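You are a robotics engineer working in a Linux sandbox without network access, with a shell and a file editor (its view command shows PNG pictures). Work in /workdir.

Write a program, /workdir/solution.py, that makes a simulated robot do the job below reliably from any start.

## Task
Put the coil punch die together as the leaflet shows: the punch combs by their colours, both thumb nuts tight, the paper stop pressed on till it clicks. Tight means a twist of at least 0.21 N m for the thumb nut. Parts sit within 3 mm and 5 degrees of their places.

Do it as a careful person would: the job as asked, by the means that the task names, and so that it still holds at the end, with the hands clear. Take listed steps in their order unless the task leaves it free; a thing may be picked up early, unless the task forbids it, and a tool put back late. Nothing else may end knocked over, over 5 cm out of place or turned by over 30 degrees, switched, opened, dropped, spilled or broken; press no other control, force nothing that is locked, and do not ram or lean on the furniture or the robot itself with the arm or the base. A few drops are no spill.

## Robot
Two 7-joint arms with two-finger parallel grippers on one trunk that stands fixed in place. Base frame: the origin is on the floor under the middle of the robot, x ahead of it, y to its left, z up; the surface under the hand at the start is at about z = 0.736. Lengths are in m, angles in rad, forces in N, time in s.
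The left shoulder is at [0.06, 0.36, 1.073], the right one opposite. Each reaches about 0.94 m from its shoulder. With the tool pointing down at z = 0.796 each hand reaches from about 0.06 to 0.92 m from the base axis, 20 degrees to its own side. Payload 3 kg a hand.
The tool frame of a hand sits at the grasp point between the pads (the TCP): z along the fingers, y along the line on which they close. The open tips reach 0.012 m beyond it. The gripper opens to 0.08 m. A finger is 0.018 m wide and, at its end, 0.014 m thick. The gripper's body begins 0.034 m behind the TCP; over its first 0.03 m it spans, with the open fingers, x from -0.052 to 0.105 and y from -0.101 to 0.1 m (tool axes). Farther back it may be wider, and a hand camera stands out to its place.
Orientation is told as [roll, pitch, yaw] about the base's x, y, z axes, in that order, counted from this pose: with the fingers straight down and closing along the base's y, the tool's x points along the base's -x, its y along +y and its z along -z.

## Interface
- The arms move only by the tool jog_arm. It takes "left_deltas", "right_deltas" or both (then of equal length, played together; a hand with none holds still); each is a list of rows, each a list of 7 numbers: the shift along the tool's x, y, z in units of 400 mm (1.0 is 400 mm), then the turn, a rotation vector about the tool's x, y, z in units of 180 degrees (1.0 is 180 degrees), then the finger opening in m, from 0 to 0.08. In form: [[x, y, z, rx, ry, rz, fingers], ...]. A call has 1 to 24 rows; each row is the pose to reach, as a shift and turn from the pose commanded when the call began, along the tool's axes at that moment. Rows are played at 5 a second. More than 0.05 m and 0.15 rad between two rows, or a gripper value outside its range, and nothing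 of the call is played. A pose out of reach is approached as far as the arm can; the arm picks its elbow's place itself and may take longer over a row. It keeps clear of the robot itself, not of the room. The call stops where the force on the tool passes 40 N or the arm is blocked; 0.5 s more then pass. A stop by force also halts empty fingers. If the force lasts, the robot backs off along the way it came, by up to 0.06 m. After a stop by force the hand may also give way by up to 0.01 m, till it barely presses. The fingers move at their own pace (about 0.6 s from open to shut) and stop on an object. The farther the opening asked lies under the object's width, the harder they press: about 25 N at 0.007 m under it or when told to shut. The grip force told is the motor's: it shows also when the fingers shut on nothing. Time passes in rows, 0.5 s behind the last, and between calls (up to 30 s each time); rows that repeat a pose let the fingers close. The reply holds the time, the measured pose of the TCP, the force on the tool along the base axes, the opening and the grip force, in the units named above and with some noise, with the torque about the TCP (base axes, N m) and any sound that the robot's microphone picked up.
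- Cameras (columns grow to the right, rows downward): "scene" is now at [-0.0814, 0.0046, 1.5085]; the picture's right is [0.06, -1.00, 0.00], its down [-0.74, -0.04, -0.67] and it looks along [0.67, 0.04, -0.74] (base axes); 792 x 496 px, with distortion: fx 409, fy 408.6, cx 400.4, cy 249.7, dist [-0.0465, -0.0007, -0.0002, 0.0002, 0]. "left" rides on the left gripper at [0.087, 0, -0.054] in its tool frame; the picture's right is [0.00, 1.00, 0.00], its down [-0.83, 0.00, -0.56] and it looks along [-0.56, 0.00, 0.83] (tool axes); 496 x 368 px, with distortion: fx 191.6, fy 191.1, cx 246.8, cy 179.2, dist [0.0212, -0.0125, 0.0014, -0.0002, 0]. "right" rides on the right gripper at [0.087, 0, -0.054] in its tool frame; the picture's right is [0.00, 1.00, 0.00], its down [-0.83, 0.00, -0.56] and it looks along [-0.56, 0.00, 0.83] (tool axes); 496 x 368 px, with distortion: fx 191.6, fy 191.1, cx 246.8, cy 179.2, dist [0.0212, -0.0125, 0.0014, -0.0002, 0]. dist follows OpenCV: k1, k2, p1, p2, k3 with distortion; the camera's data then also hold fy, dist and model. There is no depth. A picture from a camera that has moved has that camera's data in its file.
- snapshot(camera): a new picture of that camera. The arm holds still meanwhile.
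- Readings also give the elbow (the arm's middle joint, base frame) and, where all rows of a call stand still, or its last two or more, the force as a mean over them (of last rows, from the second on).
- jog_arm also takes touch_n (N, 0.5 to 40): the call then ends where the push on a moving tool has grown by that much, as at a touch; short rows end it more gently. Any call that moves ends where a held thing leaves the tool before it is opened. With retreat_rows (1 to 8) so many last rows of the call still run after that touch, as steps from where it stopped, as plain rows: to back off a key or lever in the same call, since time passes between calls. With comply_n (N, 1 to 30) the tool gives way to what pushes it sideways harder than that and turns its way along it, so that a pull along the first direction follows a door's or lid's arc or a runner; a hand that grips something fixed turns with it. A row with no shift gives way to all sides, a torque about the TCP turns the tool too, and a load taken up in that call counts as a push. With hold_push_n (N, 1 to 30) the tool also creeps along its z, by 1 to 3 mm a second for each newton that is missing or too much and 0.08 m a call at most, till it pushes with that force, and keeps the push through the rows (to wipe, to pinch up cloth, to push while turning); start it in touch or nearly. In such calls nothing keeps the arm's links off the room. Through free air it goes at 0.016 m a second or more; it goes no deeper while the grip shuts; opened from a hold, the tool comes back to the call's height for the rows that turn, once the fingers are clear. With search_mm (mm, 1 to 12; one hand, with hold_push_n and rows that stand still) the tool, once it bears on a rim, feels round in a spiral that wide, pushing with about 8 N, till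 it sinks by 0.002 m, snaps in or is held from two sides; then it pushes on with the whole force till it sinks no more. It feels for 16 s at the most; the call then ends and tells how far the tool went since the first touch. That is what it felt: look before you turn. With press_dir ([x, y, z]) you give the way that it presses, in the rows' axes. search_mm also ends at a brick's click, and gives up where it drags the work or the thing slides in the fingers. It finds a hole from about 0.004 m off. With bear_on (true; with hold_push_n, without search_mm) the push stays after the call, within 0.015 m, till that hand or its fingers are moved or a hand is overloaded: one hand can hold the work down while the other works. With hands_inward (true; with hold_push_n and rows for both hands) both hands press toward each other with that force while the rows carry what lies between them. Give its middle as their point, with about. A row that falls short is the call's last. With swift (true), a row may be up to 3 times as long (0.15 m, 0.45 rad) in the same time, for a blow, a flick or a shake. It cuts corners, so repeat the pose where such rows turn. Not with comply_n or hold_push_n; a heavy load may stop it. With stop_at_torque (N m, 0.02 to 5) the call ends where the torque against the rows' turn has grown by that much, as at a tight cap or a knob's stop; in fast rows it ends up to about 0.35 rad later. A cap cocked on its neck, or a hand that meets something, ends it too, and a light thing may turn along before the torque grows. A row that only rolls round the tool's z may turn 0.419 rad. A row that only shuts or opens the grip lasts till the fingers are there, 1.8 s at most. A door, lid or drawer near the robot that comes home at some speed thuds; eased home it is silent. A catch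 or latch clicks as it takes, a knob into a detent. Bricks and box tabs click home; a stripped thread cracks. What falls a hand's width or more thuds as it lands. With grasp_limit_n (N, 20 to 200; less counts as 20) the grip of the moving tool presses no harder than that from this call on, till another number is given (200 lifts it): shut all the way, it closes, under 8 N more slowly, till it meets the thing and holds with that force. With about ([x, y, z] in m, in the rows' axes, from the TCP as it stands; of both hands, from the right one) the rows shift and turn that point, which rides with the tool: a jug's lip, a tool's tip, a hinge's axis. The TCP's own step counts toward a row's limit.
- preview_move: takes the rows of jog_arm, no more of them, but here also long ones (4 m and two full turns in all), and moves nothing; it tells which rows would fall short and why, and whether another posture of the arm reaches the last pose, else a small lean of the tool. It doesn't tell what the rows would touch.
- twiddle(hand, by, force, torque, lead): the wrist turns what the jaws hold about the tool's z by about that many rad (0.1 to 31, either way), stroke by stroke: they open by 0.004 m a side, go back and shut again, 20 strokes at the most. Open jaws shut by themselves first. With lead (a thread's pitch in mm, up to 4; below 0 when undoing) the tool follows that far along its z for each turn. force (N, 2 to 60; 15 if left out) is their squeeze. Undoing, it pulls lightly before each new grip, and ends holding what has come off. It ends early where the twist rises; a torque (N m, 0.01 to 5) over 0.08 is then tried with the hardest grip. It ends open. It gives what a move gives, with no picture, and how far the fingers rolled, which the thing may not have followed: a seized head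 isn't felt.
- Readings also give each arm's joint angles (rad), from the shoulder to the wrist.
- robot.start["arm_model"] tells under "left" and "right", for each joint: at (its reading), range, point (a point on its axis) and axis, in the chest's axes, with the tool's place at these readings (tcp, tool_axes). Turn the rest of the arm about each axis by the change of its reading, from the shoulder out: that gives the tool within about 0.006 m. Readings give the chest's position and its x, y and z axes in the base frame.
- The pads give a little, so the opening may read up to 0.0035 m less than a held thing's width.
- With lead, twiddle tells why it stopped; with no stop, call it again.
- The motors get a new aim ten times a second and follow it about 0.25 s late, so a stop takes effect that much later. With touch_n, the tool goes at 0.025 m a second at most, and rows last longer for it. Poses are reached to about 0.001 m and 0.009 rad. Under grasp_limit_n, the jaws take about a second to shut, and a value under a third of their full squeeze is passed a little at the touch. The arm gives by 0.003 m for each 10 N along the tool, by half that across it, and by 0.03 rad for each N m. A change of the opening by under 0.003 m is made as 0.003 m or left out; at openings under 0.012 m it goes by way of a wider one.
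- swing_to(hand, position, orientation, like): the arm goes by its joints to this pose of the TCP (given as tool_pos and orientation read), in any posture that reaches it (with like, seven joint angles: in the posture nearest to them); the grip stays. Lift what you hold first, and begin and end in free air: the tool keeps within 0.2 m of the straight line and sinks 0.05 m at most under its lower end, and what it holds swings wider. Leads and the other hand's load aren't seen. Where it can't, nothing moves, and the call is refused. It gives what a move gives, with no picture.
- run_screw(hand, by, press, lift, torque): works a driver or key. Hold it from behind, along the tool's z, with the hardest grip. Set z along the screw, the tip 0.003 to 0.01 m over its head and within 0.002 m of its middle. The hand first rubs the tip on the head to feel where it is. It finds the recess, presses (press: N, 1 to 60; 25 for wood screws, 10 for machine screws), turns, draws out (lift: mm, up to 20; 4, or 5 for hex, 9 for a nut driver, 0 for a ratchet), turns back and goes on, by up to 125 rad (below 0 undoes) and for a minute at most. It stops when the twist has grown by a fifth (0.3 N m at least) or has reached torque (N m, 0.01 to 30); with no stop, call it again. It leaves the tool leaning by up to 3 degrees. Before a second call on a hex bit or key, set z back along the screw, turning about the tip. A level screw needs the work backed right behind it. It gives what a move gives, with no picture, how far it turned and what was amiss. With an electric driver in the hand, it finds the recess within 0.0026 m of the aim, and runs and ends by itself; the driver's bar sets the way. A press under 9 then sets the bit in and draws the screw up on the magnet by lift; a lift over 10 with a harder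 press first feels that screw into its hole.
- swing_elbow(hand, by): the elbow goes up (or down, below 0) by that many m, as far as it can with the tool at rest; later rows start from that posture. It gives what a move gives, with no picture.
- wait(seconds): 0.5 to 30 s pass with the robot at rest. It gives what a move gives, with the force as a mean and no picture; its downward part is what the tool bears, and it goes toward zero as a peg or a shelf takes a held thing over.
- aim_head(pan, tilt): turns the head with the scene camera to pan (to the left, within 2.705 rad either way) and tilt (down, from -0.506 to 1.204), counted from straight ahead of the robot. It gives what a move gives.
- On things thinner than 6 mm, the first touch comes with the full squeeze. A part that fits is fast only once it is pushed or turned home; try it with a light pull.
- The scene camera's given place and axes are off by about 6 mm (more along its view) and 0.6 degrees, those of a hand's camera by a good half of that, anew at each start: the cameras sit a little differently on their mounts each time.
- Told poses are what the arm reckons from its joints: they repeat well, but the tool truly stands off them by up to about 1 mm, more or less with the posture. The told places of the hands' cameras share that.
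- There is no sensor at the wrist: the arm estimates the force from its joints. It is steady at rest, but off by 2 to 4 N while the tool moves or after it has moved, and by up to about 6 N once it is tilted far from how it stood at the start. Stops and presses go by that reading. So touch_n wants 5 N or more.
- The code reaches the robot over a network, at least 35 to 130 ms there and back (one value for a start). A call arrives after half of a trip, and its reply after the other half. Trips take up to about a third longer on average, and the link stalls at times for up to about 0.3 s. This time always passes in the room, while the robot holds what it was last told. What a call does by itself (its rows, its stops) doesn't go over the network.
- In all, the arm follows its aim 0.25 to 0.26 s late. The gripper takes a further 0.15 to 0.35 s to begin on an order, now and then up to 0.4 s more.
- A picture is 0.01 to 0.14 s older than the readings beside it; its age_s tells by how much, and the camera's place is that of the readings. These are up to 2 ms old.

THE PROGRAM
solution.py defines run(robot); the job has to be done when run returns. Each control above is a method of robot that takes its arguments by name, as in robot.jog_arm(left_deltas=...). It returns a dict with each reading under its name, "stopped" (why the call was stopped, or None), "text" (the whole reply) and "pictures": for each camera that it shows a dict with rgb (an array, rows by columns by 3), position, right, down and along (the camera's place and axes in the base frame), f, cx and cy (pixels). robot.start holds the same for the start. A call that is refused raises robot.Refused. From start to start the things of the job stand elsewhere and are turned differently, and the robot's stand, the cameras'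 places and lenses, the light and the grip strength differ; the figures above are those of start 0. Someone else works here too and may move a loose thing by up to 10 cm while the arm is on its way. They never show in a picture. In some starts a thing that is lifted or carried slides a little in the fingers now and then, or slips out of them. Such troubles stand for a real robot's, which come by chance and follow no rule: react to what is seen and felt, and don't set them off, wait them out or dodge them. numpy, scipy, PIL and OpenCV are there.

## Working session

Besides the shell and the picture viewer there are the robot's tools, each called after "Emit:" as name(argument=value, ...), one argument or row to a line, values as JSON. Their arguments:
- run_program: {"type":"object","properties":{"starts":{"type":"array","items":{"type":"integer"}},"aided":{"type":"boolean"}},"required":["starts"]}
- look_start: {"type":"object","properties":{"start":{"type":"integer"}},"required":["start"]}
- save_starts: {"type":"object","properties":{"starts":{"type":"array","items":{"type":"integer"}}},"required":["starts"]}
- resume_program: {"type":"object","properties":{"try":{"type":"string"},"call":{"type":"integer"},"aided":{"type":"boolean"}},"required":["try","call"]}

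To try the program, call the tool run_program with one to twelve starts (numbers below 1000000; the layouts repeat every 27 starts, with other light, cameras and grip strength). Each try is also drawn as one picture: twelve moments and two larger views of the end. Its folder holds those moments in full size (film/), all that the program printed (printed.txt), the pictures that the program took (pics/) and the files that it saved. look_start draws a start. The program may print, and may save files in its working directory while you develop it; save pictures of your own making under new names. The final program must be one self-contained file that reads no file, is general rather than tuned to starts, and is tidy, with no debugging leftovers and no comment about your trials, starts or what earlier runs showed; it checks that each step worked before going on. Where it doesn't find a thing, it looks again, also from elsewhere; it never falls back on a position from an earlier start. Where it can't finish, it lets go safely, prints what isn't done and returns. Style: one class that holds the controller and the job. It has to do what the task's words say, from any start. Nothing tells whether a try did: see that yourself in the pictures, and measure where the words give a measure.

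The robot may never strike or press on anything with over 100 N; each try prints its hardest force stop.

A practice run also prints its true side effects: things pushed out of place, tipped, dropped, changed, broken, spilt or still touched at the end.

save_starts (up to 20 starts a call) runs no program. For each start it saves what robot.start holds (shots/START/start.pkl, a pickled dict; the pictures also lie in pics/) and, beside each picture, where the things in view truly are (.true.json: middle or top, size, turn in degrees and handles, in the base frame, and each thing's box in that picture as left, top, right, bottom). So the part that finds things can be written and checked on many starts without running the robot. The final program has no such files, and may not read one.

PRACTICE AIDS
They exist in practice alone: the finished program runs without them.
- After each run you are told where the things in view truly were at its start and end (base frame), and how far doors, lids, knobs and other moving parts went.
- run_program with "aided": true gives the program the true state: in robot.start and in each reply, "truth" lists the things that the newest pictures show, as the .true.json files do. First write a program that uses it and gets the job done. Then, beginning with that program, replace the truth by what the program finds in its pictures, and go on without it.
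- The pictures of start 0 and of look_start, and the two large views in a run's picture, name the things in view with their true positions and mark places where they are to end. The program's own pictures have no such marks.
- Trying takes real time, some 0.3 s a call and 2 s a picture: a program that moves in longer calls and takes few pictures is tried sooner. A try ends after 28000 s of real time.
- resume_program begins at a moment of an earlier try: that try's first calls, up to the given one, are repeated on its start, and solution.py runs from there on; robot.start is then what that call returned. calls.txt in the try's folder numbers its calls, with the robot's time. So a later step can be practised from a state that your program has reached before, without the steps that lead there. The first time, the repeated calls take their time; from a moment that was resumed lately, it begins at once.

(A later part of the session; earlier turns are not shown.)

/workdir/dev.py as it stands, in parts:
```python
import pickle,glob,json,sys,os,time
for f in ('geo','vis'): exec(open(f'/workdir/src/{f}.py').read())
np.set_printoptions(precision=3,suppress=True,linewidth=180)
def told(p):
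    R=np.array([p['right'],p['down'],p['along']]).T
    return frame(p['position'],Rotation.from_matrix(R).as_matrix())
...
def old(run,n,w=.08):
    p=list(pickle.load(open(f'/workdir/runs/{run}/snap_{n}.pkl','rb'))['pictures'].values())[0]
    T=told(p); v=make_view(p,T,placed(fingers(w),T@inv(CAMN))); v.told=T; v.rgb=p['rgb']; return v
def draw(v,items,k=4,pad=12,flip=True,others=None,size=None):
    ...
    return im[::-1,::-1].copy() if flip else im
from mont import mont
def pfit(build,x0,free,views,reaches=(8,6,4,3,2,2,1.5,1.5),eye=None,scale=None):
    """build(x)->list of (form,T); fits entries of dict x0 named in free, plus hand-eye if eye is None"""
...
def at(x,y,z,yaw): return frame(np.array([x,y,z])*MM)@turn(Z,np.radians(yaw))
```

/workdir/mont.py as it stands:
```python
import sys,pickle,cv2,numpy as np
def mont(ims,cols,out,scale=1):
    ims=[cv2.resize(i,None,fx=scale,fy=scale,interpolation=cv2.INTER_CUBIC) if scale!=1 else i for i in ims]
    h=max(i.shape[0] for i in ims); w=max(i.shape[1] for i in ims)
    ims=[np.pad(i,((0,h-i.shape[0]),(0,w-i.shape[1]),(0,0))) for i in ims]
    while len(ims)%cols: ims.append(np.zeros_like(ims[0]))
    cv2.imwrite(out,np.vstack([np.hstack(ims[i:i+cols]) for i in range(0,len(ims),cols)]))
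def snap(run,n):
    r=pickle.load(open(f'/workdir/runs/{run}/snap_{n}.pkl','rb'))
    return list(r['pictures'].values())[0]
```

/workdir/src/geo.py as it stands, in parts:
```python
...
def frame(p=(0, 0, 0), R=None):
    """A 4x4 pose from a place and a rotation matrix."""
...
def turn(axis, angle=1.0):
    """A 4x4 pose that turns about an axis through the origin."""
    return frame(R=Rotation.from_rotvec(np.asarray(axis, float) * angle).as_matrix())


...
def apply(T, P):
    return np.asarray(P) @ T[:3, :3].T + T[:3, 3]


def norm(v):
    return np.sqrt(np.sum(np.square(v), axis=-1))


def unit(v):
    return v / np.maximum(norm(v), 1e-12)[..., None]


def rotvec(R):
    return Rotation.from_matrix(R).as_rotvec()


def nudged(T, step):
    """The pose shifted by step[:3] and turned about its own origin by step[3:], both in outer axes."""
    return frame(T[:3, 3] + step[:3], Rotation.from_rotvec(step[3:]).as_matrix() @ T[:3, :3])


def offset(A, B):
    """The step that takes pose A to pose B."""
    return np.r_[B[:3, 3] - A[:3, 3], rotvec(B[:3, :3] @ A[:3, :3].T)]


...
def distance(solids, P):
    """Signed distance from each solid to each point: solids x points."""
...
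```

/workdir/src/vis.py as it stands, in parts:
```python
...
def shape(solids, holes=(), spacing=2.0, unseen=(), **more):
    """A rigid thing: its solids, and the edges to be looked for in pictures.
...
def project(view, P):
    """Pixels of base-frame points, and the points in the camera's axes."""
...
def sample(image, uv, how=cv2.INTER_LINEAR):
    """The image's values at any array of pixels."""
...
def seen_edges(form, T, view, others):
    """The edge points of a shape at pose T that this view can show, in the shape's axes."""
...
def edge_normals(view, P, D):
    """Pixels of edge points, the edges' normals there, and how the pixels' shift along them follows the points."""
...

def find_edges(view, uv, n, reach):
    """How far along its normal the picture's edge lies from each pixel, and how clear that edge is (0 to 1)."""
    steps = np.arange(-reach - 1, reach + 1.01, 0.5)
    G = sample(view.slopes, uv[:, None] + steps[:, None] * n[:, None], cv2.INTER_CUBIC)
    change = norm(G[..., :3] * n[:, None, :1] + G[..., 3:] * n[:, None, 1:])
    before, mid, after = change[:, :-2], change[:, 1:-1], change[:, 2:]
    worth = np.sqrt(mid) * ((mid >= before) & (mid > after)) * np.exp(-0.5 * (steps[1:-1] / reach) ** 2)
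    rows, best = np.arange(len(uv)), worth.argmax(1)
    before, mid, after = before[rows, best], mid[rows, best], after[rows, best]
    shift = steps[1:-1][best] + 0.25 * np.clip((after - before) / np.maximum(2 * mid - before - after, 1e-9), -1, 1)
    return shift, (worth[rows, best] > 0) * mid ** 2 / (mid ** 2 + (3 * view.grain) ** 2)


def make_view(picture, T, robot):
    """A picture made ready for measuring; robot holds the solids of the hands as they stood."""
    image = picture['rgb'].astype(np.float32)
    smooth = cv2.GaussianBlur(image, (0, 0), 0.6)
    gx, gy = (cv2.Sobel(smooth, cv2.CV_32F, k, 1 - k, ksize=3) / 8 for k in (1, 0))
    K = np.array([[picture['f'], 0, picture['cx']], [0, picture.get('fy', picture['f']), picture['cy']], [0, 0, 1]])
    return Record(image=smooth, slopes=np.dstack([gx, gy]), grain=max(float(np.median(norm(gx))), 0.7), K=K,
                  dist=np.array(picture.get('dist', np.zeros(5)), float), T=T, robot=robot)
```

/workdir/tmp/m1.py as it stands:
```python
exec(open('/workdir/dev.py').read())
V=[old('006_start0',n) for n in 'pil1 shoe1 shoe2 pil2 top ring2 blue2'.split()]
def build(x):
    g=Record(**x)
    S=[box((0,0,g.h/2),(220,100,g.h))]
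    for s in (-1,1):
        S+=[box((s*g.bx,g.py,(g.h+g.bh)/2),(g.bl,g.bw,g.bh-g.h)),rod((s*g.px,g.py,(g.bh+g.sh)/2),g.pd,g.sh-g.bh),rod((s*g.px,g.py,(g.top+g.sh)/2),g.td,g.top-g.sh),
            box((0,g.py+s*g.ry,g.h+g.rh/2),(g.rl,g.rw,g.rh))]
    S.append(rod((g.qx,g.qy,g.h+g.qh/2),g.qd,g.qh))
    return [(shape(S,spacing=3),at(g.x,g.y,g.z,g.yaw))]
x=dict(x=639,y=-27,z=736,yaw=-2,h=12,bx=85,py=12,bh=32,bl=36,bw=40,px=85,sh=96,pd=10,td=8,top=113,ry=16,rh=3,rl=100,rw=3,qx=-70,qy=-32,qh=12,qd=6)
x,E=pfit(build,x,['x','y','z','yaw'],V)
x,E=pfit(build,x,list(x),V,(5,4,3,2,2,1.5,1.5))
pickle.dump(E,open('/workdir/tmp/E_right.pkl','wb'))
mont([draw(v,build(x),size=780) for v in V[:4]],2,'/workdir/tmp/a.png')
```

View /workdir/tmp/a.png

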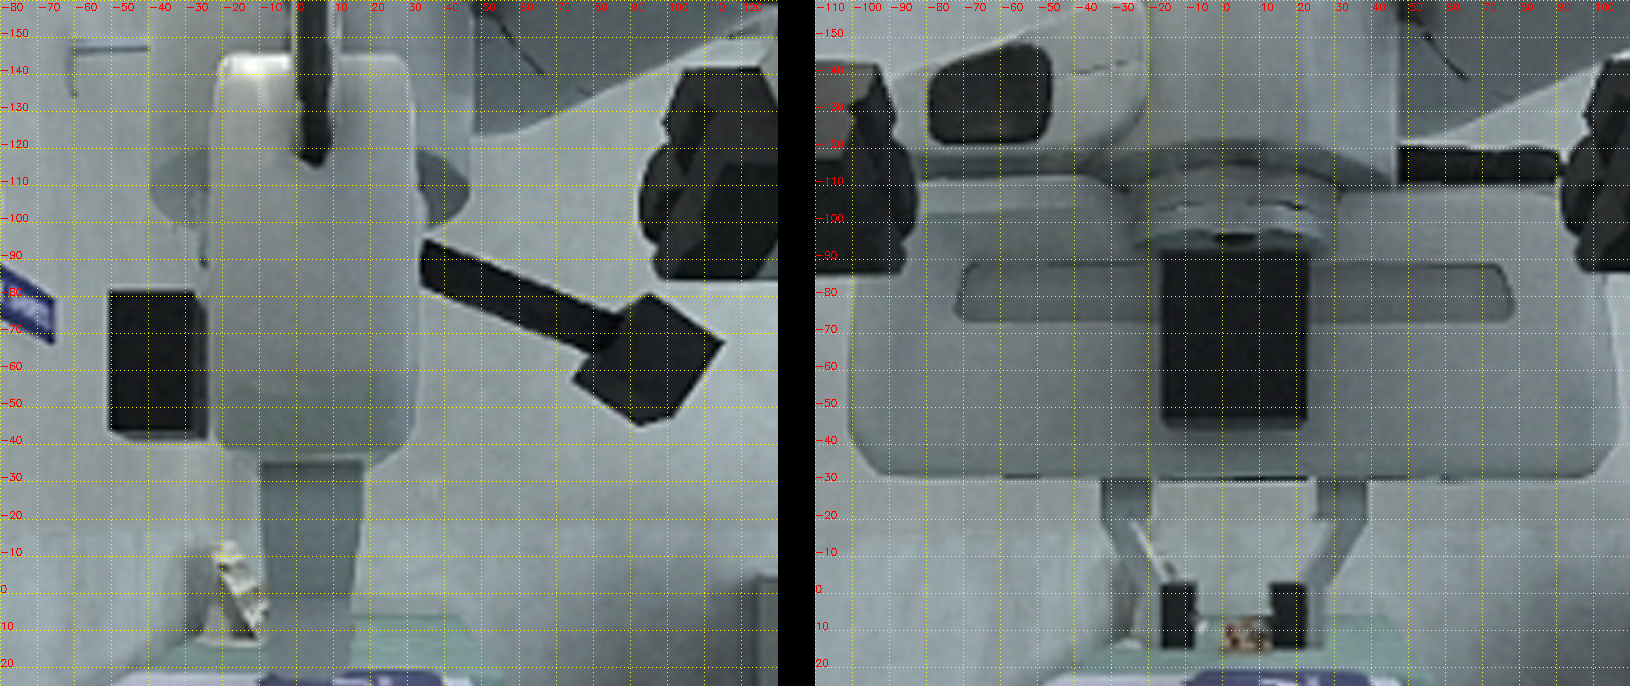

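```bash
cd /workdir; python3 - <<'E'
s=open('src/vis.py').read()
s=s.replace("""    G = sample(view.slopes, uv[:, None] + steps[:, None] * n[:, None], cv2.INTER_CUBIC)
    change = norm(G[..., :3] * n[:, None, :1] + G[..., 3:] * n[:, None, 1:])
""","""    change = change_across(view, uv[:, None] + steps[:, None] * n[:, None], n[:, None], cv2.INTER_CUBIC)
""")
s=s.replace("def find_edges(",'''def change_across(view, uv, n, how=cv2.INTER_LINEAR):
    """How fast the colour changes along the normals n at these pixels."""
    return norm(sample(view.gx, uv, how) * n[..., :1] + sample(view.gy, uv, how) * n[..., 1:])


def find_edges(''')
s=s.replace("slopes=np.dstack([gx, gy])","gx=gx, gy=gy")
open('src/vis.py','w').write(s)
E
time python3 tmp/m1.py
```

```text
n 3899 med|r| 0.527 {'x': 637.28, 'y': -25.07, 'z': 738.79, 'yaw': -1.91} eye [-2.565  0.414  3.52  -8.383  2.765 -6.745]
n 3711 med|r| 0.418 {'x': 637.25, 'y': -23.49, 'z': 739.5, 'yaw': -1.53, 'h': 12.69, 'bx': 86.79, 'py': 11.89, 'bh': 32.84, 'bl': 35.48, 'bw': 39.9, 'px': 85.89, 'sh': 94.89, 'pd': 9.97, 'td': 7.19, 'top': 110.46, 'ry': 17.17, 'rh': 1.77, 'rl': 100.43, 'rw': 0.22, 'qx': -68.85, 'qy': -31.86, 'qh': 11.98, 'qd': 0.22} eye [ -0.871   0.984   1.791 -15.833  -1.904 -12.484]
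real	0m6.041s
user	0m6.918s
sys	0m0.052s
```

View /workdir/tmp/a.png

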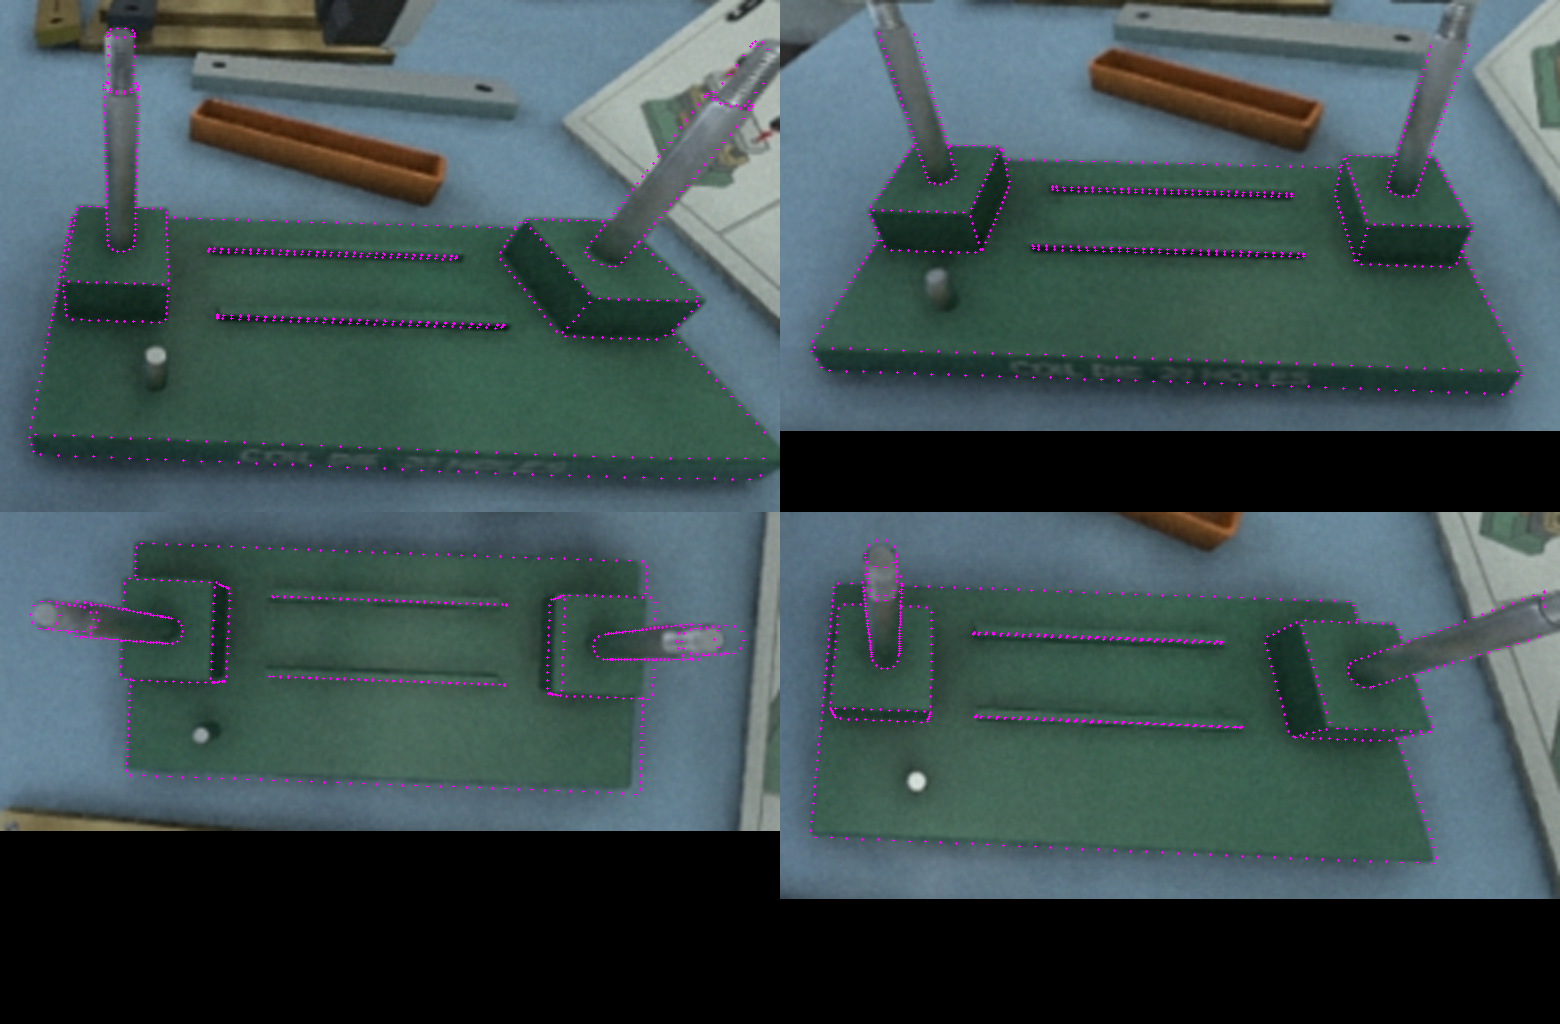

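```bash
cd /workdir; cat > src/kin.py <<'E'


# ---------------------------------------------------------------- the robot's own shape

DOWN = frame(R=np.diag([-1.0, 1.0, -1.0]))
LENS = frame([0.087, 0, -0.054], Rotation.from_matrix([[0, -0.827, -0.562], [1, 0, 0], [0, -0.562, 0.827]]).as_matrix())
PALM = np.array([box((0, 0, -44), (40, 204, 20)), box((0, 0, -82), (52, 204, 56)), box((-40, 0, -61), (25, 35, 37))])
CAMERA_BODY = np.array([box((90, 0, -64), (27, 28, 27), turn(Y, -0.6)), box((55, 0, -81), (56, 12, 12), turn(Y, -0.35))])
WRIST = np.array([rod((0, 0, -190), 92, 160), box((0, -60, -133), (50, 64, 46))])


def finger_solids(opening):
    inner = opening / MM / 2
    return np.array([solid for s in (-1, 1) for solid in (
        box((0, s * (inner + 7), 3), (18, 14, 18)), box((0, s * (inner + 14), -11), (19, 11, 26), turn(X, s * 0.5)),
        box((0, s * (inner + 19), -27), (21, 14, 16)))])


def surface_points(solids, spacing):
    """Points that cover the surfaces of the solids, edges and corners included."""
    out = []
    for s in solids:
        half = s[12:15]
        G = np.stack(np.meshgrid(*[np.linspace(-h, h, int(np.ceil(2 * h / spacing)) + 1) for h in half]), -1)
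        G = G[(np.abs(G) > half - 1e-9).any(-1)]
        if s[15]:
            G[:, :2] *= (np.abs(G[:, :2]).max(1) / np.maximum(norm(G[:, :2]), 1e-9))[:, None]
        out.append(G @ s[:9].reshape(3, 3).T + s[9:12])
    out = np.vstack(out)
    return out[distance(np.asarray(solids), out).min(0) > -0.5 * MM]


BODY_POINTS = np.vstack([surface_points(PALM[:1], 8 * MM), surface_points(np.vstack([PALM[1:], WRIST]), 16 * MM),
                         surface_points(np.vstack([PALM[2:], CAMERA_BODY]), 8 * MM)])
FINGER_POINTS = surface_points(finger_solids(0.02), 4.7 * MM)


def finger_points(opening):
    return FINGER_POINTS + np.sign(FINGER_POINTS[:, 1:2]) * Y * (opening - 0.02) / 2


def make_arm(model, chest):
    """One arm's joint axes and tool pose in the base frame, at the model's readings."""
    axes = unit(np.array(model['axis']) @ chest[:3, :3].T)
    points = apply(chest, model['point'])
    cross = np.array([np.cross(np.eye(3), a) for a in axes])
    tool = chest @ frame(model['tcp'], Rotation.from_matrix(np.array(model['tool_axes']).T).as_matrix())
    low, high = np.array(model['range']).T
    return Record(at=np.array(model['at']), axes=axes, points=points, cross=cross, tool=tool, low=low, high=high)


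def forward(arm, q):
    """For rows of joint angles: the tool poses, and the joints' points and axes."""
    T = np.tile(np.eye(4), (len(q), 1, 1))
    points, axes = np.empty((2, len(q), 7, 3))
    for j in range(7):
        points[:, j], axes[:, j] = T[:, :3, :3] @ arm.points[j] + T[:, :3, 3], T[:, :3, :3] @ arm.axes[j]
        angle = (q[:, j] - arm.at[j])[:, None, None]
        T[:, :3, :3] = T[:, :3, :3] @ (np.eye(3) + np.sin(angle) * arm.cross[j]
                                       + (1 - np.cos(angle)) * (arm.cross[j] @ arm.cross[j]))
        T[:, :3, 3] = points[:, j] - T[:, :3, :3] @ arm.points[j]
    return T @ arm.tool, points, axes


EASY_JOINTS = np.array([0.0, 0.3, 0.0, 1.8, 0.0, 0.9, -0.8])
JOINT_UNEASE = np.array([0.25, 0.1, 0.7, 0.0, 0.25, 0.1, 0.08])
JOINT_MARGIN = np.array([0.15, 0.1, 0.15, 0.4, 0.15, 0.12, 0.15])


def inverse(arm, goals, q, easing=0.5, rounds=36):
    """Joint angles that reach the goal poses, found from the rows q, and whether they do."""
    q = np.array(q, float)
    low, high = arm.low + JOINT_MARGIN, arm.high - JOINT_MARGIN
    for k in range(rounds):
        T, points, axes = forward(arm, q)
        miss = np.c_[goals[:, :3, 3] - T[:, :3, 3], 0.3 * rotvec(goals[:, :3, :3] @ T[:, :3, :3].transpose(0, 2, 1))]
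        if k == rounds - 1 or (k > 2 and not easing and np.abs(miss).max() < 1e-4):
            break
        J = np.concatenate([np.cross(axes, T[:, None, :3, 3] - points), 0.3 * axes], -1)
        wish = easing * (k < rounds - 8) * JOINT_UNEASE * (EASY_JOINTS - q)
        J *= np.where((q <= low) | (q >= high), 0.15, 1.0)[..., None] if k % 3 else 1.0
        rest = miss - (wish[:, None] @ J)[:, 0]
        step = wish + (J @ np.linalg.solve(J.transpose(0, 2, 1) @ J + 1e-4 * np.eye(6), rest[..., None]))[..., 0]
        q = np.clip(q + step * np.minimum(1, 0.5 / (np.abs(step).max(1, keepdims=True) + 1e-9)), low, high)
    return q, norm(miss) < 0.7 * MM


def unease(arm, q):
    """How awkward postures are: far from an easy one, or near the joints' ends."""
    room = np.minimum(q - arm.low, arm.high - q) - JOINT_MARGIN
    return (JOINT_UNEASE * (q - EASY_JOINTS) ** 2).sum(-1) + (np.maximum(0.3 - room, 0) ** 2).sum(-1) * 8


LINK_RADII = np.array([0.085] * 3 + [0.08] + [0.07] * 4 + [0.065, 0.06, 0.055])


def link_balls(arm, q):
    """Middles of balls that cover the arm from the upper arm to the wrist: postures x balls x 3."""
    T, points, _ = forward(arm, q)
    shoulder, elbow, wrist = points[:, 1], points[:, 3], points[:, 5]
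    flange = T[:, :3, 3] - 0.207 * T[:, :3, 2]
    return np.stack([shoulder + s * (elbow - shoulder) for s in (0.4, 0.7, 1.0)]
                    + [elbow + s * (wrist - elbow) for s in (0.2, 0.4, 0.6, 0.8, 1.0)]
                    + [(wrist + flange) / 2, flange, flange + 0.04 * T[:, :3, 2]], 1)
E
cat > src/ctl0.py <<'E'
class Ctl:
    def __init__(self, robot):
        self.robot=robot; s=robot.start
        chest=frame(s['chest position'],np.array(s['chest axes']).T)
        self.hands={n:Record(name=n,arm=make_arm(s['arm_model'][n],chest),asked=s[n+'_width'],lens=None) for n in ('left','right')}
        self.read(s)
        for h in self.hands.values(): h.aim=h.T
        self.n=0
    def read(self,r):
        self.reply=r
        for n,h in self.hands.items():
            h.T=frame(r[n+'_tool_pos'],Rotation.from_euler('xyz',r[n+'_orientation']).as_matrix())@DOWN
            h.q=np.array(r[n+'_joint angles']); h.force=np.array(r[n+'_ft_force']); h.opening=r[n+'_width']; h.squeeze=r[n+'_gripper_force']
        return r
    def jog(self,h,goal,opening=None,step=.03,ang=.12,rest=1,**kw):
        if opening is not None: h.asked=opening
        d=offset(h.aim,goal); n=max(1,int(np.ceil(max(norm(d[:3])/step,norm(d[3:])/ang))))
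        path=[nudged(h.aim,d*k/n) for k in range(1,n+1)]+[goal]*rest
        while path:
            rows=[]
            for T in path[:24]:
                L=inv(h.aim)@T; rows.append([*map(float,L[:3,3]/.4),*map(float,rotvec(L[:3,:3])/np.pi),float(h.asked)])
            r=self.read(self.robot.jog_arm(**{h.name+'_deltas':rows},**kw))
            if r['stopped']: h.aim=h.T; print('stopped',r['stopped']); return r['stopped']
            h.aim=path[:24][-1]; path=path[24:]
    def solve(self,h,T):
        seeds=np.array([h.q]+[EASY_JOINTS+[0,0,a,0,b,0,c] for a,b in((0,0),(.7,-1),(-.7,1)) for c in(-2,0,2)])
        q,ok=inverse(h.arm,np.tile(T,(len(seeds),1,1)),seeds)
        if not ok.any(): return None
        return q[np.argmin(unease(h.arm,q)+1e3*~ok)]
    def swing(self,h,T):
        q=self.solve(h,T)
        if q is None: print('no ik'); return False
        t0=self.reply['time_s']; q0=h.q
        try: r=self.read(self.robot.swing_to(hand=h.name,position=[*map(float,T[:3,3])],orientation=[*map(float,Rotation.from_matrix((T@DOWN)[:3,:3]).as_euler('xyz'))],like=[*map(float,q)]))
        except self.robot.Refused as e: print('refused',e); return False
        h.aim=T
        print('swing dq %.2f dt %.1f'%(np.abs(q-q0).max(),r['time_s']-t0),'off',np.abs(h.q-q).max().round(2),(offset(T,h.T)*1000).round(1),r['stopped'] or '')
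        return True
    def snap(self,h,name):
        self.read(self.robot.wait(seconds=.5))
        r=self.robot.snapshot(camera=h.name); r['state']={k:v for k,v in self.reply.items() if k not in('pictures','text')}
        pickle.dump(r,open(f'snap_{name}.pkl','wb')); return r['pictures'][h.name]
def tool(yaw,pitch=0): return turn(Z,yaw)@turn(Y,pitch)@DOWN
def looking(target,R,dist):
    C=R@LENS; C[:3,3]=np.array(target)-dist*C[:3,2]; return C@inv(LENS)
E
sed -i "s/for f in ('geo','vis')/for f in ('geo','vis','kin','ctl0')/" dev.py
sed -i "s/^from mont import mont/sys.path.insert(0,'\/workdir')\nfrom mont import mont/" dev.py
cat > solution.py <<'E'
exec(open('/workdir/dev.py').read())
def run(robot):
    c=Ctl(robot); L,R=c.hands['left'],c.hands['right']
    c.swing(L,frame([.45,.5,1.05])@tool(0))
    P=[.6,-.06,.76]
    for i,(y,p,d) in enumerate([(0,0,.27),(0,.5,.27),(1.5,0,.25),(1.5,.6,.25),(2.8,.6,.26),(2.8,.25,.26),(-1.5,.5,.25),(-1.2,0,.25),(.7,-.3,.25)]):
        t=time.time()
        if c.swing(R,looking(P,tool(y,p),d)):
            t1=time.time(); c.snap(R,f'r{i}'); print('   real',round(t1-t,1),round(time.time()-t1,1))
    c.swing(R,frame([.45,-.5,1.05])@tool(0))
    P=[.6,.25,.76]
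    for i,(y,p,d) in enumerate([(0,0,.22),(0,.5,.22),(1.5,0,.22),(1.5,.6,.22),(-2.8,.6,.22),(-1.5,.5,.22),(-1.2,0,.22)]):
        if c.swing(L,looking(P,tool(y,p),d)): c.snap(L,f'l{i}')
    def F(s):
        c.read(robot.wait(seconds=.5)); print(s,L.T[:3,3],L.force,c.reply['left_torque'],L.opening,L.squeeze)
    G=frame([.565,.336,.767])@tool(np.radians(-96))
    c.swing(L,frame([0,0,.1])@G); c.jog(L,G,.06); c.jog(L,frame([0,0,.003])@G); F('open')
    c.jog(L,G,0,rest=4); F('shut')
    c.jog(L,G,0,rest=4,grasp_limit_n=60); F('60')
    c.jog(L,frame([0,0,.05])@G,step=.01); F('up'); c.snap(L,'held')
    c.swing(L,frame([0,0,.1])@G@turn(Z,1.5)); F('swung'); c.snap(L,'held2')
    c.swing(L,frame([0,0,.1])@G); c.jog(L,G,step=.01); c.jog(L,G,.06,rest=3); c.jog(L,frame([0,0,.1])@G)
E
```

```text
(no output)
```

Emit:
run_program(
  starts=[0],
)

```text
start 0: the program ran to its end; ended at 91 s after 70 calls; force stops 0; side effects: none; picture: runs/010_start0/film.png
truly, at the start (base frame, m): die shoe middle [0.639, -0.027, 0.792], turned -2.0 degrees; chip pan middle [0.654, 0.091, 0.745], turned -29.0 degrees; die plate middle [0.565, 0.336, 0.763], turned -96.0 degrees; guide plate middle [0.489, 0.344, 0.747], turned -84.0 degrees; top bar middle [0.702, 0.175, 0.742], turned 168.0 degrees; punch comb middle [0.635, -0.146, 0.754], turned -36.0 degrees; punch comb middle [0.665, -0.241, 0.772], turned -96.0 degrees; punch comb middle [0.584, -0.342, 0.755], turned 29.0 degrees; punch comb middle [0.61, -0.279, 0.754], turned -175.0 degrees; punch comb middle [0.635, -0.184, 0.754], turned 97.0 degrees; spacer ring middle [0.565, -0.135, 0.749], turned -84.0 degrees; pillar sleeve middle [0.506, -0.21, 0.756], turned 66.0 degrees; spacer ring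 middle [0.568, -0.212, 0.749], turned -96.0 degrees; pillar sleeve middle [0.792, -0.329, 0.746], turned 1.0 degrees; thumb nut middle [0.561, -0.259, 0.755], turned -78.0 degrees; thumb nut middle [0.495, -0.292, 0.755], turned -155.0 degrees
truly, at the end (base frame, m): die shoe middle [0.639, -0.027, 0.792], turned -2.0 degrees; chip pan middle [0.654, 0.091, 0.745], turned -29.0 degrees; die plate middle [0.565, 0.336, 0.763], turned -96.0 degrees; guide plate middle [0.489, 0.344, 0.747], turned -84.0 degrees; top bar middle [0.702, 0.175, 0.742], turned 168.0 degrees; punch comb middle [0.635, -0.146, 0.754], turned -36.0 degrees; punch comb middle [0.665, -0.241, 0.772], turned -96.0 degrees; punch comb middle [0.584, -0.342, 0.755], turned 29.0 degrees; punch comb middle [0.61, -0.279, 0.754], turned -175.0 degrees; punch comb middle [0.635, -0.184, 0.754], turned 97.0 degrees; spacer ring middle [0.565, -0.135, 0.749], turned -84.0 degrees; pillar sleeve middle [0.506, -0.21, 0.756], turned 66.0 degrees; spacer ring middle [0.568, -0.212, 0.749], turned -96.0 degrees; pillar sleeve middle [0.792, -0.329, 0.746], turned 1.0 degrees; thumb nut middle [0.561, -0.259, 0.755], turned -78.0 degrees; thumb nut middle [0.495, -0.292, 0.755], turned -155.0 degrees
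swing dq 0.70 dt 1.9 off 0.02 [-0.6  0.   0.3  2.   2.  -2. ] 
swing dq 0.57 dt 1.8 off 0.02 [ 0.6  0.4 -0.2  0.   0.   0. ] 
   real 0.9 0.9
swing dq 0.84 dt 2.3 off 0.03 [-0.4  0.1  0.1  0.  -1.   0. ] 
   real 1.2 1.3
swing dq 1.45 dt 2.7 off 0.04 [-0.3 -0.4  0.  -2.9  2.2  1. ] 
   real 1.5 1.0
swing dq 0.72 dt 1.8 off 0.0 [-0.1  0.3  0.2  1.  -0.1 -4. ] 
   real 0.9 1.2
swing dq 0.90 dt 2.1 off 0.0 [-0.4 -0.2 -0.4  3.1 -1.1  0.3] 
   real 1.1 1.0
swing dq 0.71 dt 1.8 off 0.03 [-0.3 -0.3 -0.2 -3.4 -0.9 -0.7] 
   real 0.9 1.2
swing dq 3.32 dt 5.3 off 0.02 [ 0.   0.5 -0.2 -2.  -0.1 -1. ] 
   real 2.6 1.3
swing dq 0.75 dt 1.8 off 0.02 [-0.1 -0.2  0.   2.1  3.  -1. ] 
   real 0.9 1.1
swing dq 2.23 dt 3.9 off 0.06 [ 0.2 -0.1 -0.1  2.2  1.8  1.9] 
   real 1.8 1.3
swing dq 0.82 dt 1.9 off 0.03 [-0.2 -0.9 -0.1  4.  -2.  -4. ] 
swing dq 0.58 dt 2.5 off 0.02 [-0.2  1.   0.7  0.  -5.   4. ] 
swing dq 0.81 dt 2.7 off 0.01 [ 0.2 -0.6  0.2  2.6 -3.  -3.4] 
swing dq 1.62 dt 3.0 off 0.03 [ 0.3  0.1  0.2 -1.2 -2.9  0. ] 
swing dq 0.86 dt 2.0 off 0.01 [ 0.2 -0.5  0.4 -3.8  2.8 -4.7] 
swing dq 2.37 dt 4.0 off 0.04 [ 0.2 -0.   0.1  1.7  2.7  2.7] 
swing dq 1.02 dt 2.2 off 0.02 [-0.5 -0.2  0.4  1.4 -6.1 -1.4] 
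swing dq 0.53 dt 1.6 off 0.01 [-0.3 -0.3  0.4 -1.9 -0.7  1. ] 
swing dq 0.57 dt 1.6 off 0.05 [-0.1  0.6  0.  -0.1 -1.  -0.5] 
open [0.565 0.336 0.77 ] [ 0.2 -0.2 -0.2] [-0.13, -0.08, 0.27] 0.0601 0.1
shut [0.565 0.336 0.768] [ 0.4 -1.1  0.5] [-0.04, -0.22, 0.3] 0.0359 24.8
60 [0.565 0.336 0.768] [-2.8 -0.9  2. ] [-0.08, -0.37, 0.28] 0.0359 25.3
up [0.565 0.336 0.817] [ 0.  -1.1 -6.7] [-0.11, 0.03, -0.01] 0.0359 25.5
swing dq 1.51 dt 2.8 off 0.04 [ 0.3  0.1  0.4 -1.9  2.1  7.3] 
swung [0.566 0.336 0.867] [-1.  -1.2 -5.9] [-0.14, -0.07, 0.1] 0.0359 25.1
swing dq 1.48 dt 2.8 off 0.02 [ 0.4  0.4 -0.1 -1.6  4.2 -3.5]
```

```bash
cd /workdir; cat > tmp/m1.py <<'E'
exec(open('/workdir/dev.py').read())
V=[old('010_start0',f'r{i}') for i in range(9)]
def build(x):
    g=Record(**x)
    S=[box((0,0,g.h/2),(220,100,g.h))]
    for s in (-1,1):
        S+=[box((s*g.bx,g.py,(g.h+g.bh)/2),(g.bl,g.bw,g.bh-g.h)),rod((s*g.px,g.py,(g.bh+g.sh)/2),g.pd,g.sh-g.bh),rod((s*g.px,g.py,(g.top+g.sh)/2),g.td,g.top-g.sh)]
    U=[box((0,g.py+s*g.ry,g.h+g.rh/2),(g.rl,g.rw,g.rh)) for s in (-1,1)]
    S.append(rod((g.qx,g.qy,g.h+g.qh/2),g.qd,g.qh))
    return [(shape(S+U,spacing=3),at(g.x,g.y,g.z,g.yaw))]
x=dict(x=639,y=-27,z=736,yaw=-2,h=12,bx=85,py=12,bh=32,bl=36,bw=40,px=85,sh=96,pd=10,td=8,top=113,ry=16,rh=3,rl=100,rw=3,qx=-70,qy=-32,qh=12,qd=6)
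x,E=pfit(build,x,['x','y','z','yaw'],V)
x,E=pfit(build,x,[k for k in x if k not in('rw','qd','rh')],V,(3,2,2,1.5,1.5,1.5))
pickle.dump(E,open('/workdir/tmp/E_right.pkl','wb'))
for v in V: pfit(build,x,['x','y','z','yaw'],[v],(2,1.5,1.5),eye=E)
print('old run')
for n in 'pil1 shoe1 shoe2 pil2'.split(): pfit(build,x,['x','y','z','yaw'],[old('006_start0',n)],(5,3,2,1.5,1.5),eye=E)
mont([draw(v,build(x),size=700) for v in (V[2],V[8])],2,'/workdir/tmp/a.png')
E
time python3 tmp/m1.py | sed 's/eye.*\(\[.*\]\)/\1/'
```

```text
n 6489 med|r| 0.43 {'x': 638.68, 'y': -26.37, 'z': 739.11, 'yaw': -2.23} [-3.757  1.294  3.068 -3.321  1.865 -0.742]
n 6385 med|r| 0.294 {'x': 638.71, 'y': -26.12, 'z': 737.68, 'yaw': -2.23, 'h': 13.6, 'bx': 86.38, 'py': 12.25, 'bh': 33.31, 'bl': 35.79, 'bw': 39.56, 'px': 85.31, 'sh': 95.15, 'pd': 9.78, 'td': 6.51, 'top': 111.1, 'ry': 17.05, 'rl': 100.26, 'qx': -72.9, 'qy': -31.03, 'qh': 13.99} [-3.441  1.054  1.722 -4.298  0.876 -1.551]
n 747 med|r| 0.252 {'x': 638.7, 'y': -26.31, 'z': 737.88, 'yaw': -2.19} [-3.441  1.054  1.722 -4.298  0.876 -1.551]
n 693 med|r| 0.327 {'x': 638.75, 'y': -25.95, 'z': 738.22, 'yaw': -2.24} [-3.441  1.054  1.722 -4.298  0.876 -1.551]
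n 671 med|r| 0.201 {'x': 638.78, 'y': -25.79, 'z': 737.09, 'yaw': -2.2} [-3.441  1.054  1.722 -4.298  0.876 -1.551]
n 672 med|r| 0.34 {'x': 638.69, 'y': -26.17, 'z': 737.71, 'yaw': -2.3} [-3.441  1.054  1.722 -4.298  0.876 -1.551]
n 707 med|r| 0.274 {'x': 638.51, 'y': -26.15, 'z': 738.08, 'yaw': -2.28} [-3.441  1.054  1.722 -4.298  0.876 -1.551]
n 712 med|r| 0.264 {'x': 638.68, 'y': -26.03, 'z': 737.74, 'yaw': -2.16} [-3.441  1.054  1.722 -4.298  0.876 -1.551]
n 640 med|r| 0.305 {'x': 638.72, 'y': -26.04, 'z': 737.9, 'yaw': -2.27} [-3.441  1.054  1.722 -4.298  0.876 -1.551]
n 745 med|r| 0.314 {'x': 638.7, 'y': -26.2, 'z': 737.59, 'yaw': -2.21} [-3.441  1.054  1.722 -4.298  0.876 -1.551]
n 796 med|r| 0.273 {'x': 638.74, 'y': -26.05, 'z': 737.5, 'yaw': -2.36} [-3.441  1.054  1.722 -4.298  0.876 -1.551]
old run
n 721 med|r| 0.37 {'x': 638.99, 'y': -26.26, 'z': 737.52, 'yaw': -2.28} [-3.441  1.054  1.722 -4.298  0.876 -1.551]
n 671 med|r| 0.251 {'x': 638.38, 'y': -25.98, 'z': 737.59, 'yaw': -2.21} [-3.441  1.054  1.722 -4.298  0.876 -1.551]
n 635 med|r| 0.253 {'x': 636.88, 'y': -25.13, 'z': 736.19, 'yaw': -2.26} [-3.441  1.054  1.722 -4.298  0.876 -1.551]
n 665 med|r| 0.314 {'x': 638.59, 'y': -26.38, 'z': 737.58, 'yaw': -2.19} [-3.441  1.054  1.722 -4.298  0.876 -1.551]
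real	0m9.879s
user	0m10.485s
sys	0m0.120s
```

```bash
cd /workdir; cat > tmp/m2.py <<'E'
exec(open('/workdir/dev.py').read())
def gam(v,g):
    p=dict(rgb=255*(v.rgb/255.)**g,f=v.K[0,0],fy=v.K[1,1],cx=v.K[0,2],cy=v.K[1,2],dist=v.dist)
    u=make_view(p,v.T,v.robot); u.told=v.told; u.rgb=v.rgb; return u
def plate(L,W,t,px,D,pitch,d):
    return shape([box((0,0,-t/2),(L,W,t))],[(s*px,0,0,D,1) for s in(-1,1)]+([((k-9.5)*pitch,0,0,d,1) for k in range(20)] if d else []),spacing=3)
def build(x):
    g=Record(**x)
    return [(plate(g.L,g.W,10,g.px,g.D,g.pitch,g.d),at(g.x,g.y,g.z,g.yaw)),
            (plate(g.L2,g.W2,12,g.px2,g.D2,0,0),at(g.x2,g.y2,g.z2,g.yaw2)),
            (plate(g.L3,g.W3,12,g.px3,g.D3,g.pitch3,g.d3),at(g.x3,g.y3,g.z3,g.yaw3)@turn(X,np.radians(g.r3))@turn(Y,np.radians(g.p3)))]
x0=dict(x=565,y=336,z=768,yaw=-96,L=204,W=36,px=85,D=10.6,pitch=6.2,d=4,x2=702,y2=175,z2=748,yaw2=168,L2=204,W2=36,px2=85,D2=9,
 x3=488.5,y3=344,z3=753,yaw3=-84,r3=7,p3=-2,L3=204,W3=36,px3=85,D3=10.6,pitch3=6.2,d3=4)
for gm in (1,2.2):
    V=[gam(old('010_start0',f'l{i}'),gm) for i in range(7)]
    x,E=pfit(build,x0,[k for k in x0 if k[0] in 'xyzr' or k=='p3'],V)
    x,E=pfit(build,x,list(x),V,(2,2,1.5,1.5,1.5))
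    if gm==1: pickle.dump(E,open('/workdir/tmp/E_left.pkl','wb'))
v=old('010_start0','held',.036); v.T=v.told@E
from mont import *
mont([v.rgb[::-1,::-1,::-1]],1,'/workdir/tmp/a.png',2)
E
time python3 tmp/m2.py
```

```text
n 5178 med|r| 0.169 {'x': 565.54, 'y': 336.38, 'z': 767.15, 'yaw': -95.83, 'x2': 701.18, 'y2': 174.01, 'z2': 746.89, 'yaw2': 167.34, 'x3': 487.97, 'y3': 344.4, 'z3': 752.26, 'yaw3': -83.94, 'r3': 7.32, 'p3': -1.44} eye [ 2.44   2.367 -4.789 -0.174  0.452 -2.001]
n 5195 med|r| 0.114 {'x': 565.75, 'y': 335.97, 'z': 767.08, 'yaw': -95.85, 'L': 203.02, 'W': 35.83, 'px': 84.59, 'D': 10.12, 'pitch': 6.17, 'd': 3.45, 'x2': 700.71, 'y2': 174.35, 'z2': 746.87, 'yaw2': 167.32, 'L2': 203.02, 'W2': 35.95, 'px2': 84.6, 'D2': 10.16, 'x3': 488.61, 'y3': 344.01, 'z3': 752.33, 'yaw3': -83.99, 'r3': 7.25, 'p3': -1.42, 'L3': 203.01, 'W3': 35.86, 'px3': 84.61, 'D3': 10.14, 'pitch3': 6.17, 'd3': 3.49} eye [ 2.542  2.303 -3.615 -0.355 -0.004 -1.527]
n 5177 med|r| 0.113 {'x': 565.56, 'y': 336.36, 'z': 767.25, 'yaw': -95.84, 'x2': 701.21, 'y2': 173.97, 'z2': 746.84, 'yaw2': 167.33, 'x3': 488.01, 'y3': 344.41, 'z3': 752.33, 'yaw3': -83.95, 'r3': 7.46, 'p3': -1.44} eye [ 2.46   2.411 -4.759 -0.007  0.351 -1.763]
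n 5219 med|r| 0.111 {'x': 565.77, 'y': 335.95, 'z': 767.15, 'yaw': -95.86, 'L': 203.16, 'W': 35.89, 'px': 84.58, 'D': 10.46, 'pitch': 6.17, 'd': 3.8, 'x2': 700.63, 'y2': 174.36, 'z2': 746.93, 'yaw2': 167.3, 'L2': 202.81, 'W2': 35.82, 'px2': 84.55, 'D2': 10.45, 'x3': 488.63, 'y3': 344.01, 'z3': 752.34, 'yaw3': -83.98, 'r3': 7.37, 'p3': -1.45, 'L3': 202.95, 'W3': 35.79, 'px3': 84.6, 'D3': 10.5, 'pitch3': 6.17, 'd3': 3.77} eye [ 2.491  2.327 -3.606 -0.276  0.213 -1.299]
real	0m11.484s
user	0m14.226s
sys	0m0.124s
```

View /workdir/tmp/a.png

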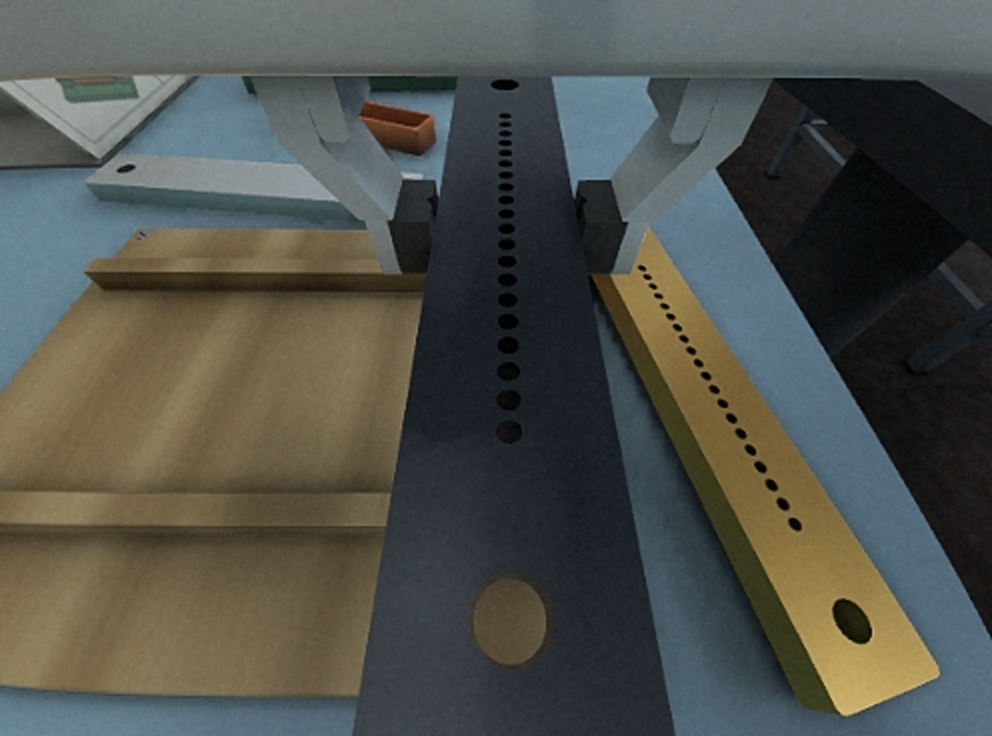

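```bash
cd /workdir; python3 - <<'E'
s=open('src/vis.py').read()
s=s.replace("""    change = change_across(view, uv[:, None] + steps[:, None] * n[:, None], n[:, None], cv2.INTER_CUBIC)
""","""    line = uv[:, None] + steps[:, None] * n[:, None]
    change = change_across(view, line, n[:, None], cv2.INTER_CUBIC)
    strength = change[:, 1:-1] * sample(view.gain, line[:, 1:-1])
""")
s=s.replace("worth = np.sqrt(mid) *","worth = np.sqrt(strength) *")
s=s.replace("(worth[rows, best] > 0) * mid ** 2 / (mid ** 2 + (3 * view.grain) ** 2)","(worth[rows, best] > 0) * strength[rows, best] ** 2 / (strength[rows, best] ** 2 + 9)")
i=s.index("    image = picture['rgb']")
s=s[:i]+'''    light = cv2.GaussianBlur((picture['rgb'].astype(np.float32) / 255) ** 2.2, (0, 0), 0.6)
    gx, gy = (cv2.Sobel(light, cv2.CV_32F, k, 1 - k, ksize=3) / 8 for k in (1, 0))
    gain = (norm(light) + 0.01) ** -0.55
    gain /= np.median(norm(gx) * gain)
    K = np.array([[picture['f'], 0, picture['cx']], [0, picture.get('fy', picture['f']), picture['cy']], [0, 0, 1]])
    return Record(image=light ** (1 / 2.2), gx=gx, gy=gy, gain=gain, K=K,
                  dist=np.array(picture.get('dist', np.zeros(5)), float), T=T, robot=robot)
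'''
open('src/vis.py','w').write(s)
E
cat > tmp/m3.py <<'E'
exec(open('/workdir/dev.py').read())
from scipy.optimize import least_squares
def plate(t,d):
    return shape([box((0,0,-t/2),(204,36,t))],[(s*85,0,0,10.6,1) for s in(-1,1)]+([((k-9.5)*6.2,0,0,d,1) for k in range(20)] if d else []),spacing=3)
items=[(plate(10,4),at(565.7,336,767.1,-95.85)),(plate(12,0),at(700.7,174.3,746.9,167.3)),(plate(12,4),at(488.6,344,752.3,-84)@turn(X,np.radians(7.3))@turn(Y,np.radians(-1.45)))]
V=[old('010_start0',f'l{i}') for i in range(7)]; E=pickle.load(open('/workdir/tmp/E_left.pkl','rb'))
obs=[]
for j,v in enumerate(V):
    v.T=v.told@E; v.K0=v.K.copy(); v.d0=v.dist.copy()
    for i,(f,T) in enumerate(items):
        P,D,W=seen_edges(f,T,v,None)
        if not len(P): continue
        uv,n,g=edge_normals(v,apply(T,P),D@T[:3,:3].T); s,c=find_edges(v,uv,n,2); obs.append((j,i,P,uv+s[:,None]*n,n,np.sqrt(c*W)))
def res(x,kf,vf):
    k=x[:4]*kf; Ee=E@nudged(np.eye(4),x[4:10]*MM); out=[]
    for j,i,P,uv,n,w in obs:
        v=V[j]; v.K=v.K0.copy(); v.K[0,0]*=1+k[0]*.001; v.K[1,1]*=1+k[0]*.001; v.K[:2,2]+=k[1:3]; v.dist=v.d0+[k[3]*.001,0,0,0,0]
        v.T=nudged(v.told@Ee,x[28+6*j:34+6*j]*MM*vf)
        out.append(w*((project(v,apply(nudged(items[i][1],x[10+6*i:16+6*i]*MM),P))[0]-uv)*n).sum(1))
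    return np.r_[np.concatenate(out),x[:28]*1e-3,x[28:]*np.tile([1,1,1,.4,.4,.4],7)*.3]
for kf,vf in ((0,0),(1,0),(0,1),(1,1)):
    r=least_squares(res,np.zeros(70),args=(kf,vf),loss='soft_l1',f_scale=.2,max_nfev=12)
    print(kf,vf,'cost',round(r.cost,1),'K',r.x[:4],'eye',offset(np.eye(4),E@nudged(np.eye(4),r.x[4:10]*MM))*1000,'die',r.x[10:16])
    if vf: print(r.x[28:].reshape(-1,6).round(2))
E
time python3 tmp/m3.py
```

```text
0 0 cost 101.8 K [0. 0. 0. 0.] eye [ 2.489  2.346 -4.842 -0.244  0.283 -1.555] die [-0.127  0.387  0.13   2.609  8.358 -0.01 ]
1 0 cost 100.1 K [ 0.17  -0.319 -0.328  0.269] eye [ 2.253  2.101 -4.829  0.323 -0.158 -1.371] die [-0.124  0.4    0.091  2.325  7.811 -0.055]
0 1 cost 88.8 K [0. 0. 0. 0.] eye [ 2.374  2.502 -4.843  0.285  0.994 -3.602] die [-0.256  0.302  0.184  1.328 10.893  2.243]
[[ 0.05  0.33 -0.07 -1.25 -0.29  0.24]
 [ 0.29 -0.14 -0.2   0.02  1.3  -0.65]
 [-0.25 -0.14  0.15  0.14  0.38 -0.76]
 [-0.01 -0.16 -0.2   0.38 -0.43 -0.08]
 [ 0.18  0.21 -0.03 -0.01  0.2   0.4 ]
 [-0.05 -0.07  0.02  0.01 -0.08  0.42]
 [-0.21  0.    0.37  0.32 -1.1   0.6 ]]
1 1 cost 87.9 K [ 1.433 -0.592  0.047 -0.156] eye [ 1.764  2.487 -5.278 -0.175  0.682 -4.74 ] die [-0.397  0.227  0.324  1.587 10.559  3.725]
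[[ 0.03  0.42  0.11 -1.45 -0.03 -0.16]
 [ 0.21 -0.19 -0.11  0.17  1.1  -0.43]
 [-0.12 -0.15 -0.01  0.64  0.89 -0.58]
 [-0.06 -0.16 -0.2   0.16 -0.58  0.3 ]
 [ 0.11  0.23 -0.05 -0.12 -0.21  0.71]
 [-0.06 -0.09  0.02  0.11 -0.08  0.53]
 [-0.11 -0.    0.25 -0.04 -1.26 -0.07]]
real	0m4.301s
user	0m7.499s
sys	0m0.116s
```

```bash
cd /workdir; cat >> dev.py <<'E'
def ortho(v,T,ur,vr,res,grid=10):
    u=np.arange(ur[0],ur[1],res); w=np.arange(vr[1],vr[0],-res)
    P=apply(T,np.stack([*np.meshgrid(u,w),np.zeros((len(w),len(u)))],-1)*MM)
    im=np.ascontiguousarray(sample(np.ascontiguousarray(v.rgb[...,::-1]),project(v,P)[0],cv2.INTER_CUBIC))
    if grid:
        for k in range(int(np.ceil(ur[0]/grid)),int(ur[1]/grid)+1):
            c=int(round((k*grid-ur[0])/res))
            if c<im.shape[1]: im[::5,c]=(0,255,255); k%2 or cv2.putText(im,str(k*grid),(c+1,10),0,.35,(0,0,255))
        for k in range(int(np.ceil(vr[0]/grid)),int(vr[1]/grid)+1):
            c=int(round((vr[1]-k*grid)/res))
            if c<im.shape[0]: im[c,::5]=(0,255,255); k%2 or cv2.putText(im,str(k*grid),(0,c-1),0,.35,(0,0,255))
    return im
E
sed -i '/^for v in V: pfit/,$d' tmp/m1.py; python3 tmp/m1.py | tail -1
cat > tmp/m4.py <<'E'
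exec(open('/workdir/dev.py').read())
ER=pickle.load(open('/workdir/tmp/E_right.pkl','rb'));EL=pickle.load(open('/workdir/tmp/E_left.pkl','rb'))
v=old('006_start0','top'); v.T=v.told@ER
w=old('010_start0','l3'); w.T=w.told@EL
mont([ortho(v,at(565,-235,746,-6),(-140,140),(-140,140),.36),ortho(w,at(645,328,746,-6),(-140,140),(-140,140),.36)],2,'/workdir/tmp/a.png')
E
python3 tmp/m4.py
```

```text
n 6342 med|r| 0.276 {'x': 638.64, 'y': -26.05, 'z': 736.85, 'yaw': -2.23, 'h': 14.54, 'bx': 86.27, 'py': 12.12, 'bh': 34.4, 'bl': 35.9, 'bw': 39.57, 'px': 85.21, 'sh': 96.04, 'pd': 10.01, 'td': 6.2, 'top': 111.88, 'ry': 17.07, 'rl': 100.17, 'qx': -72.88, 'qy': -31.06, 'qh': 13.75} eye [-3.425  1.123  1.99  -4.066  0.87  -1.594]
```

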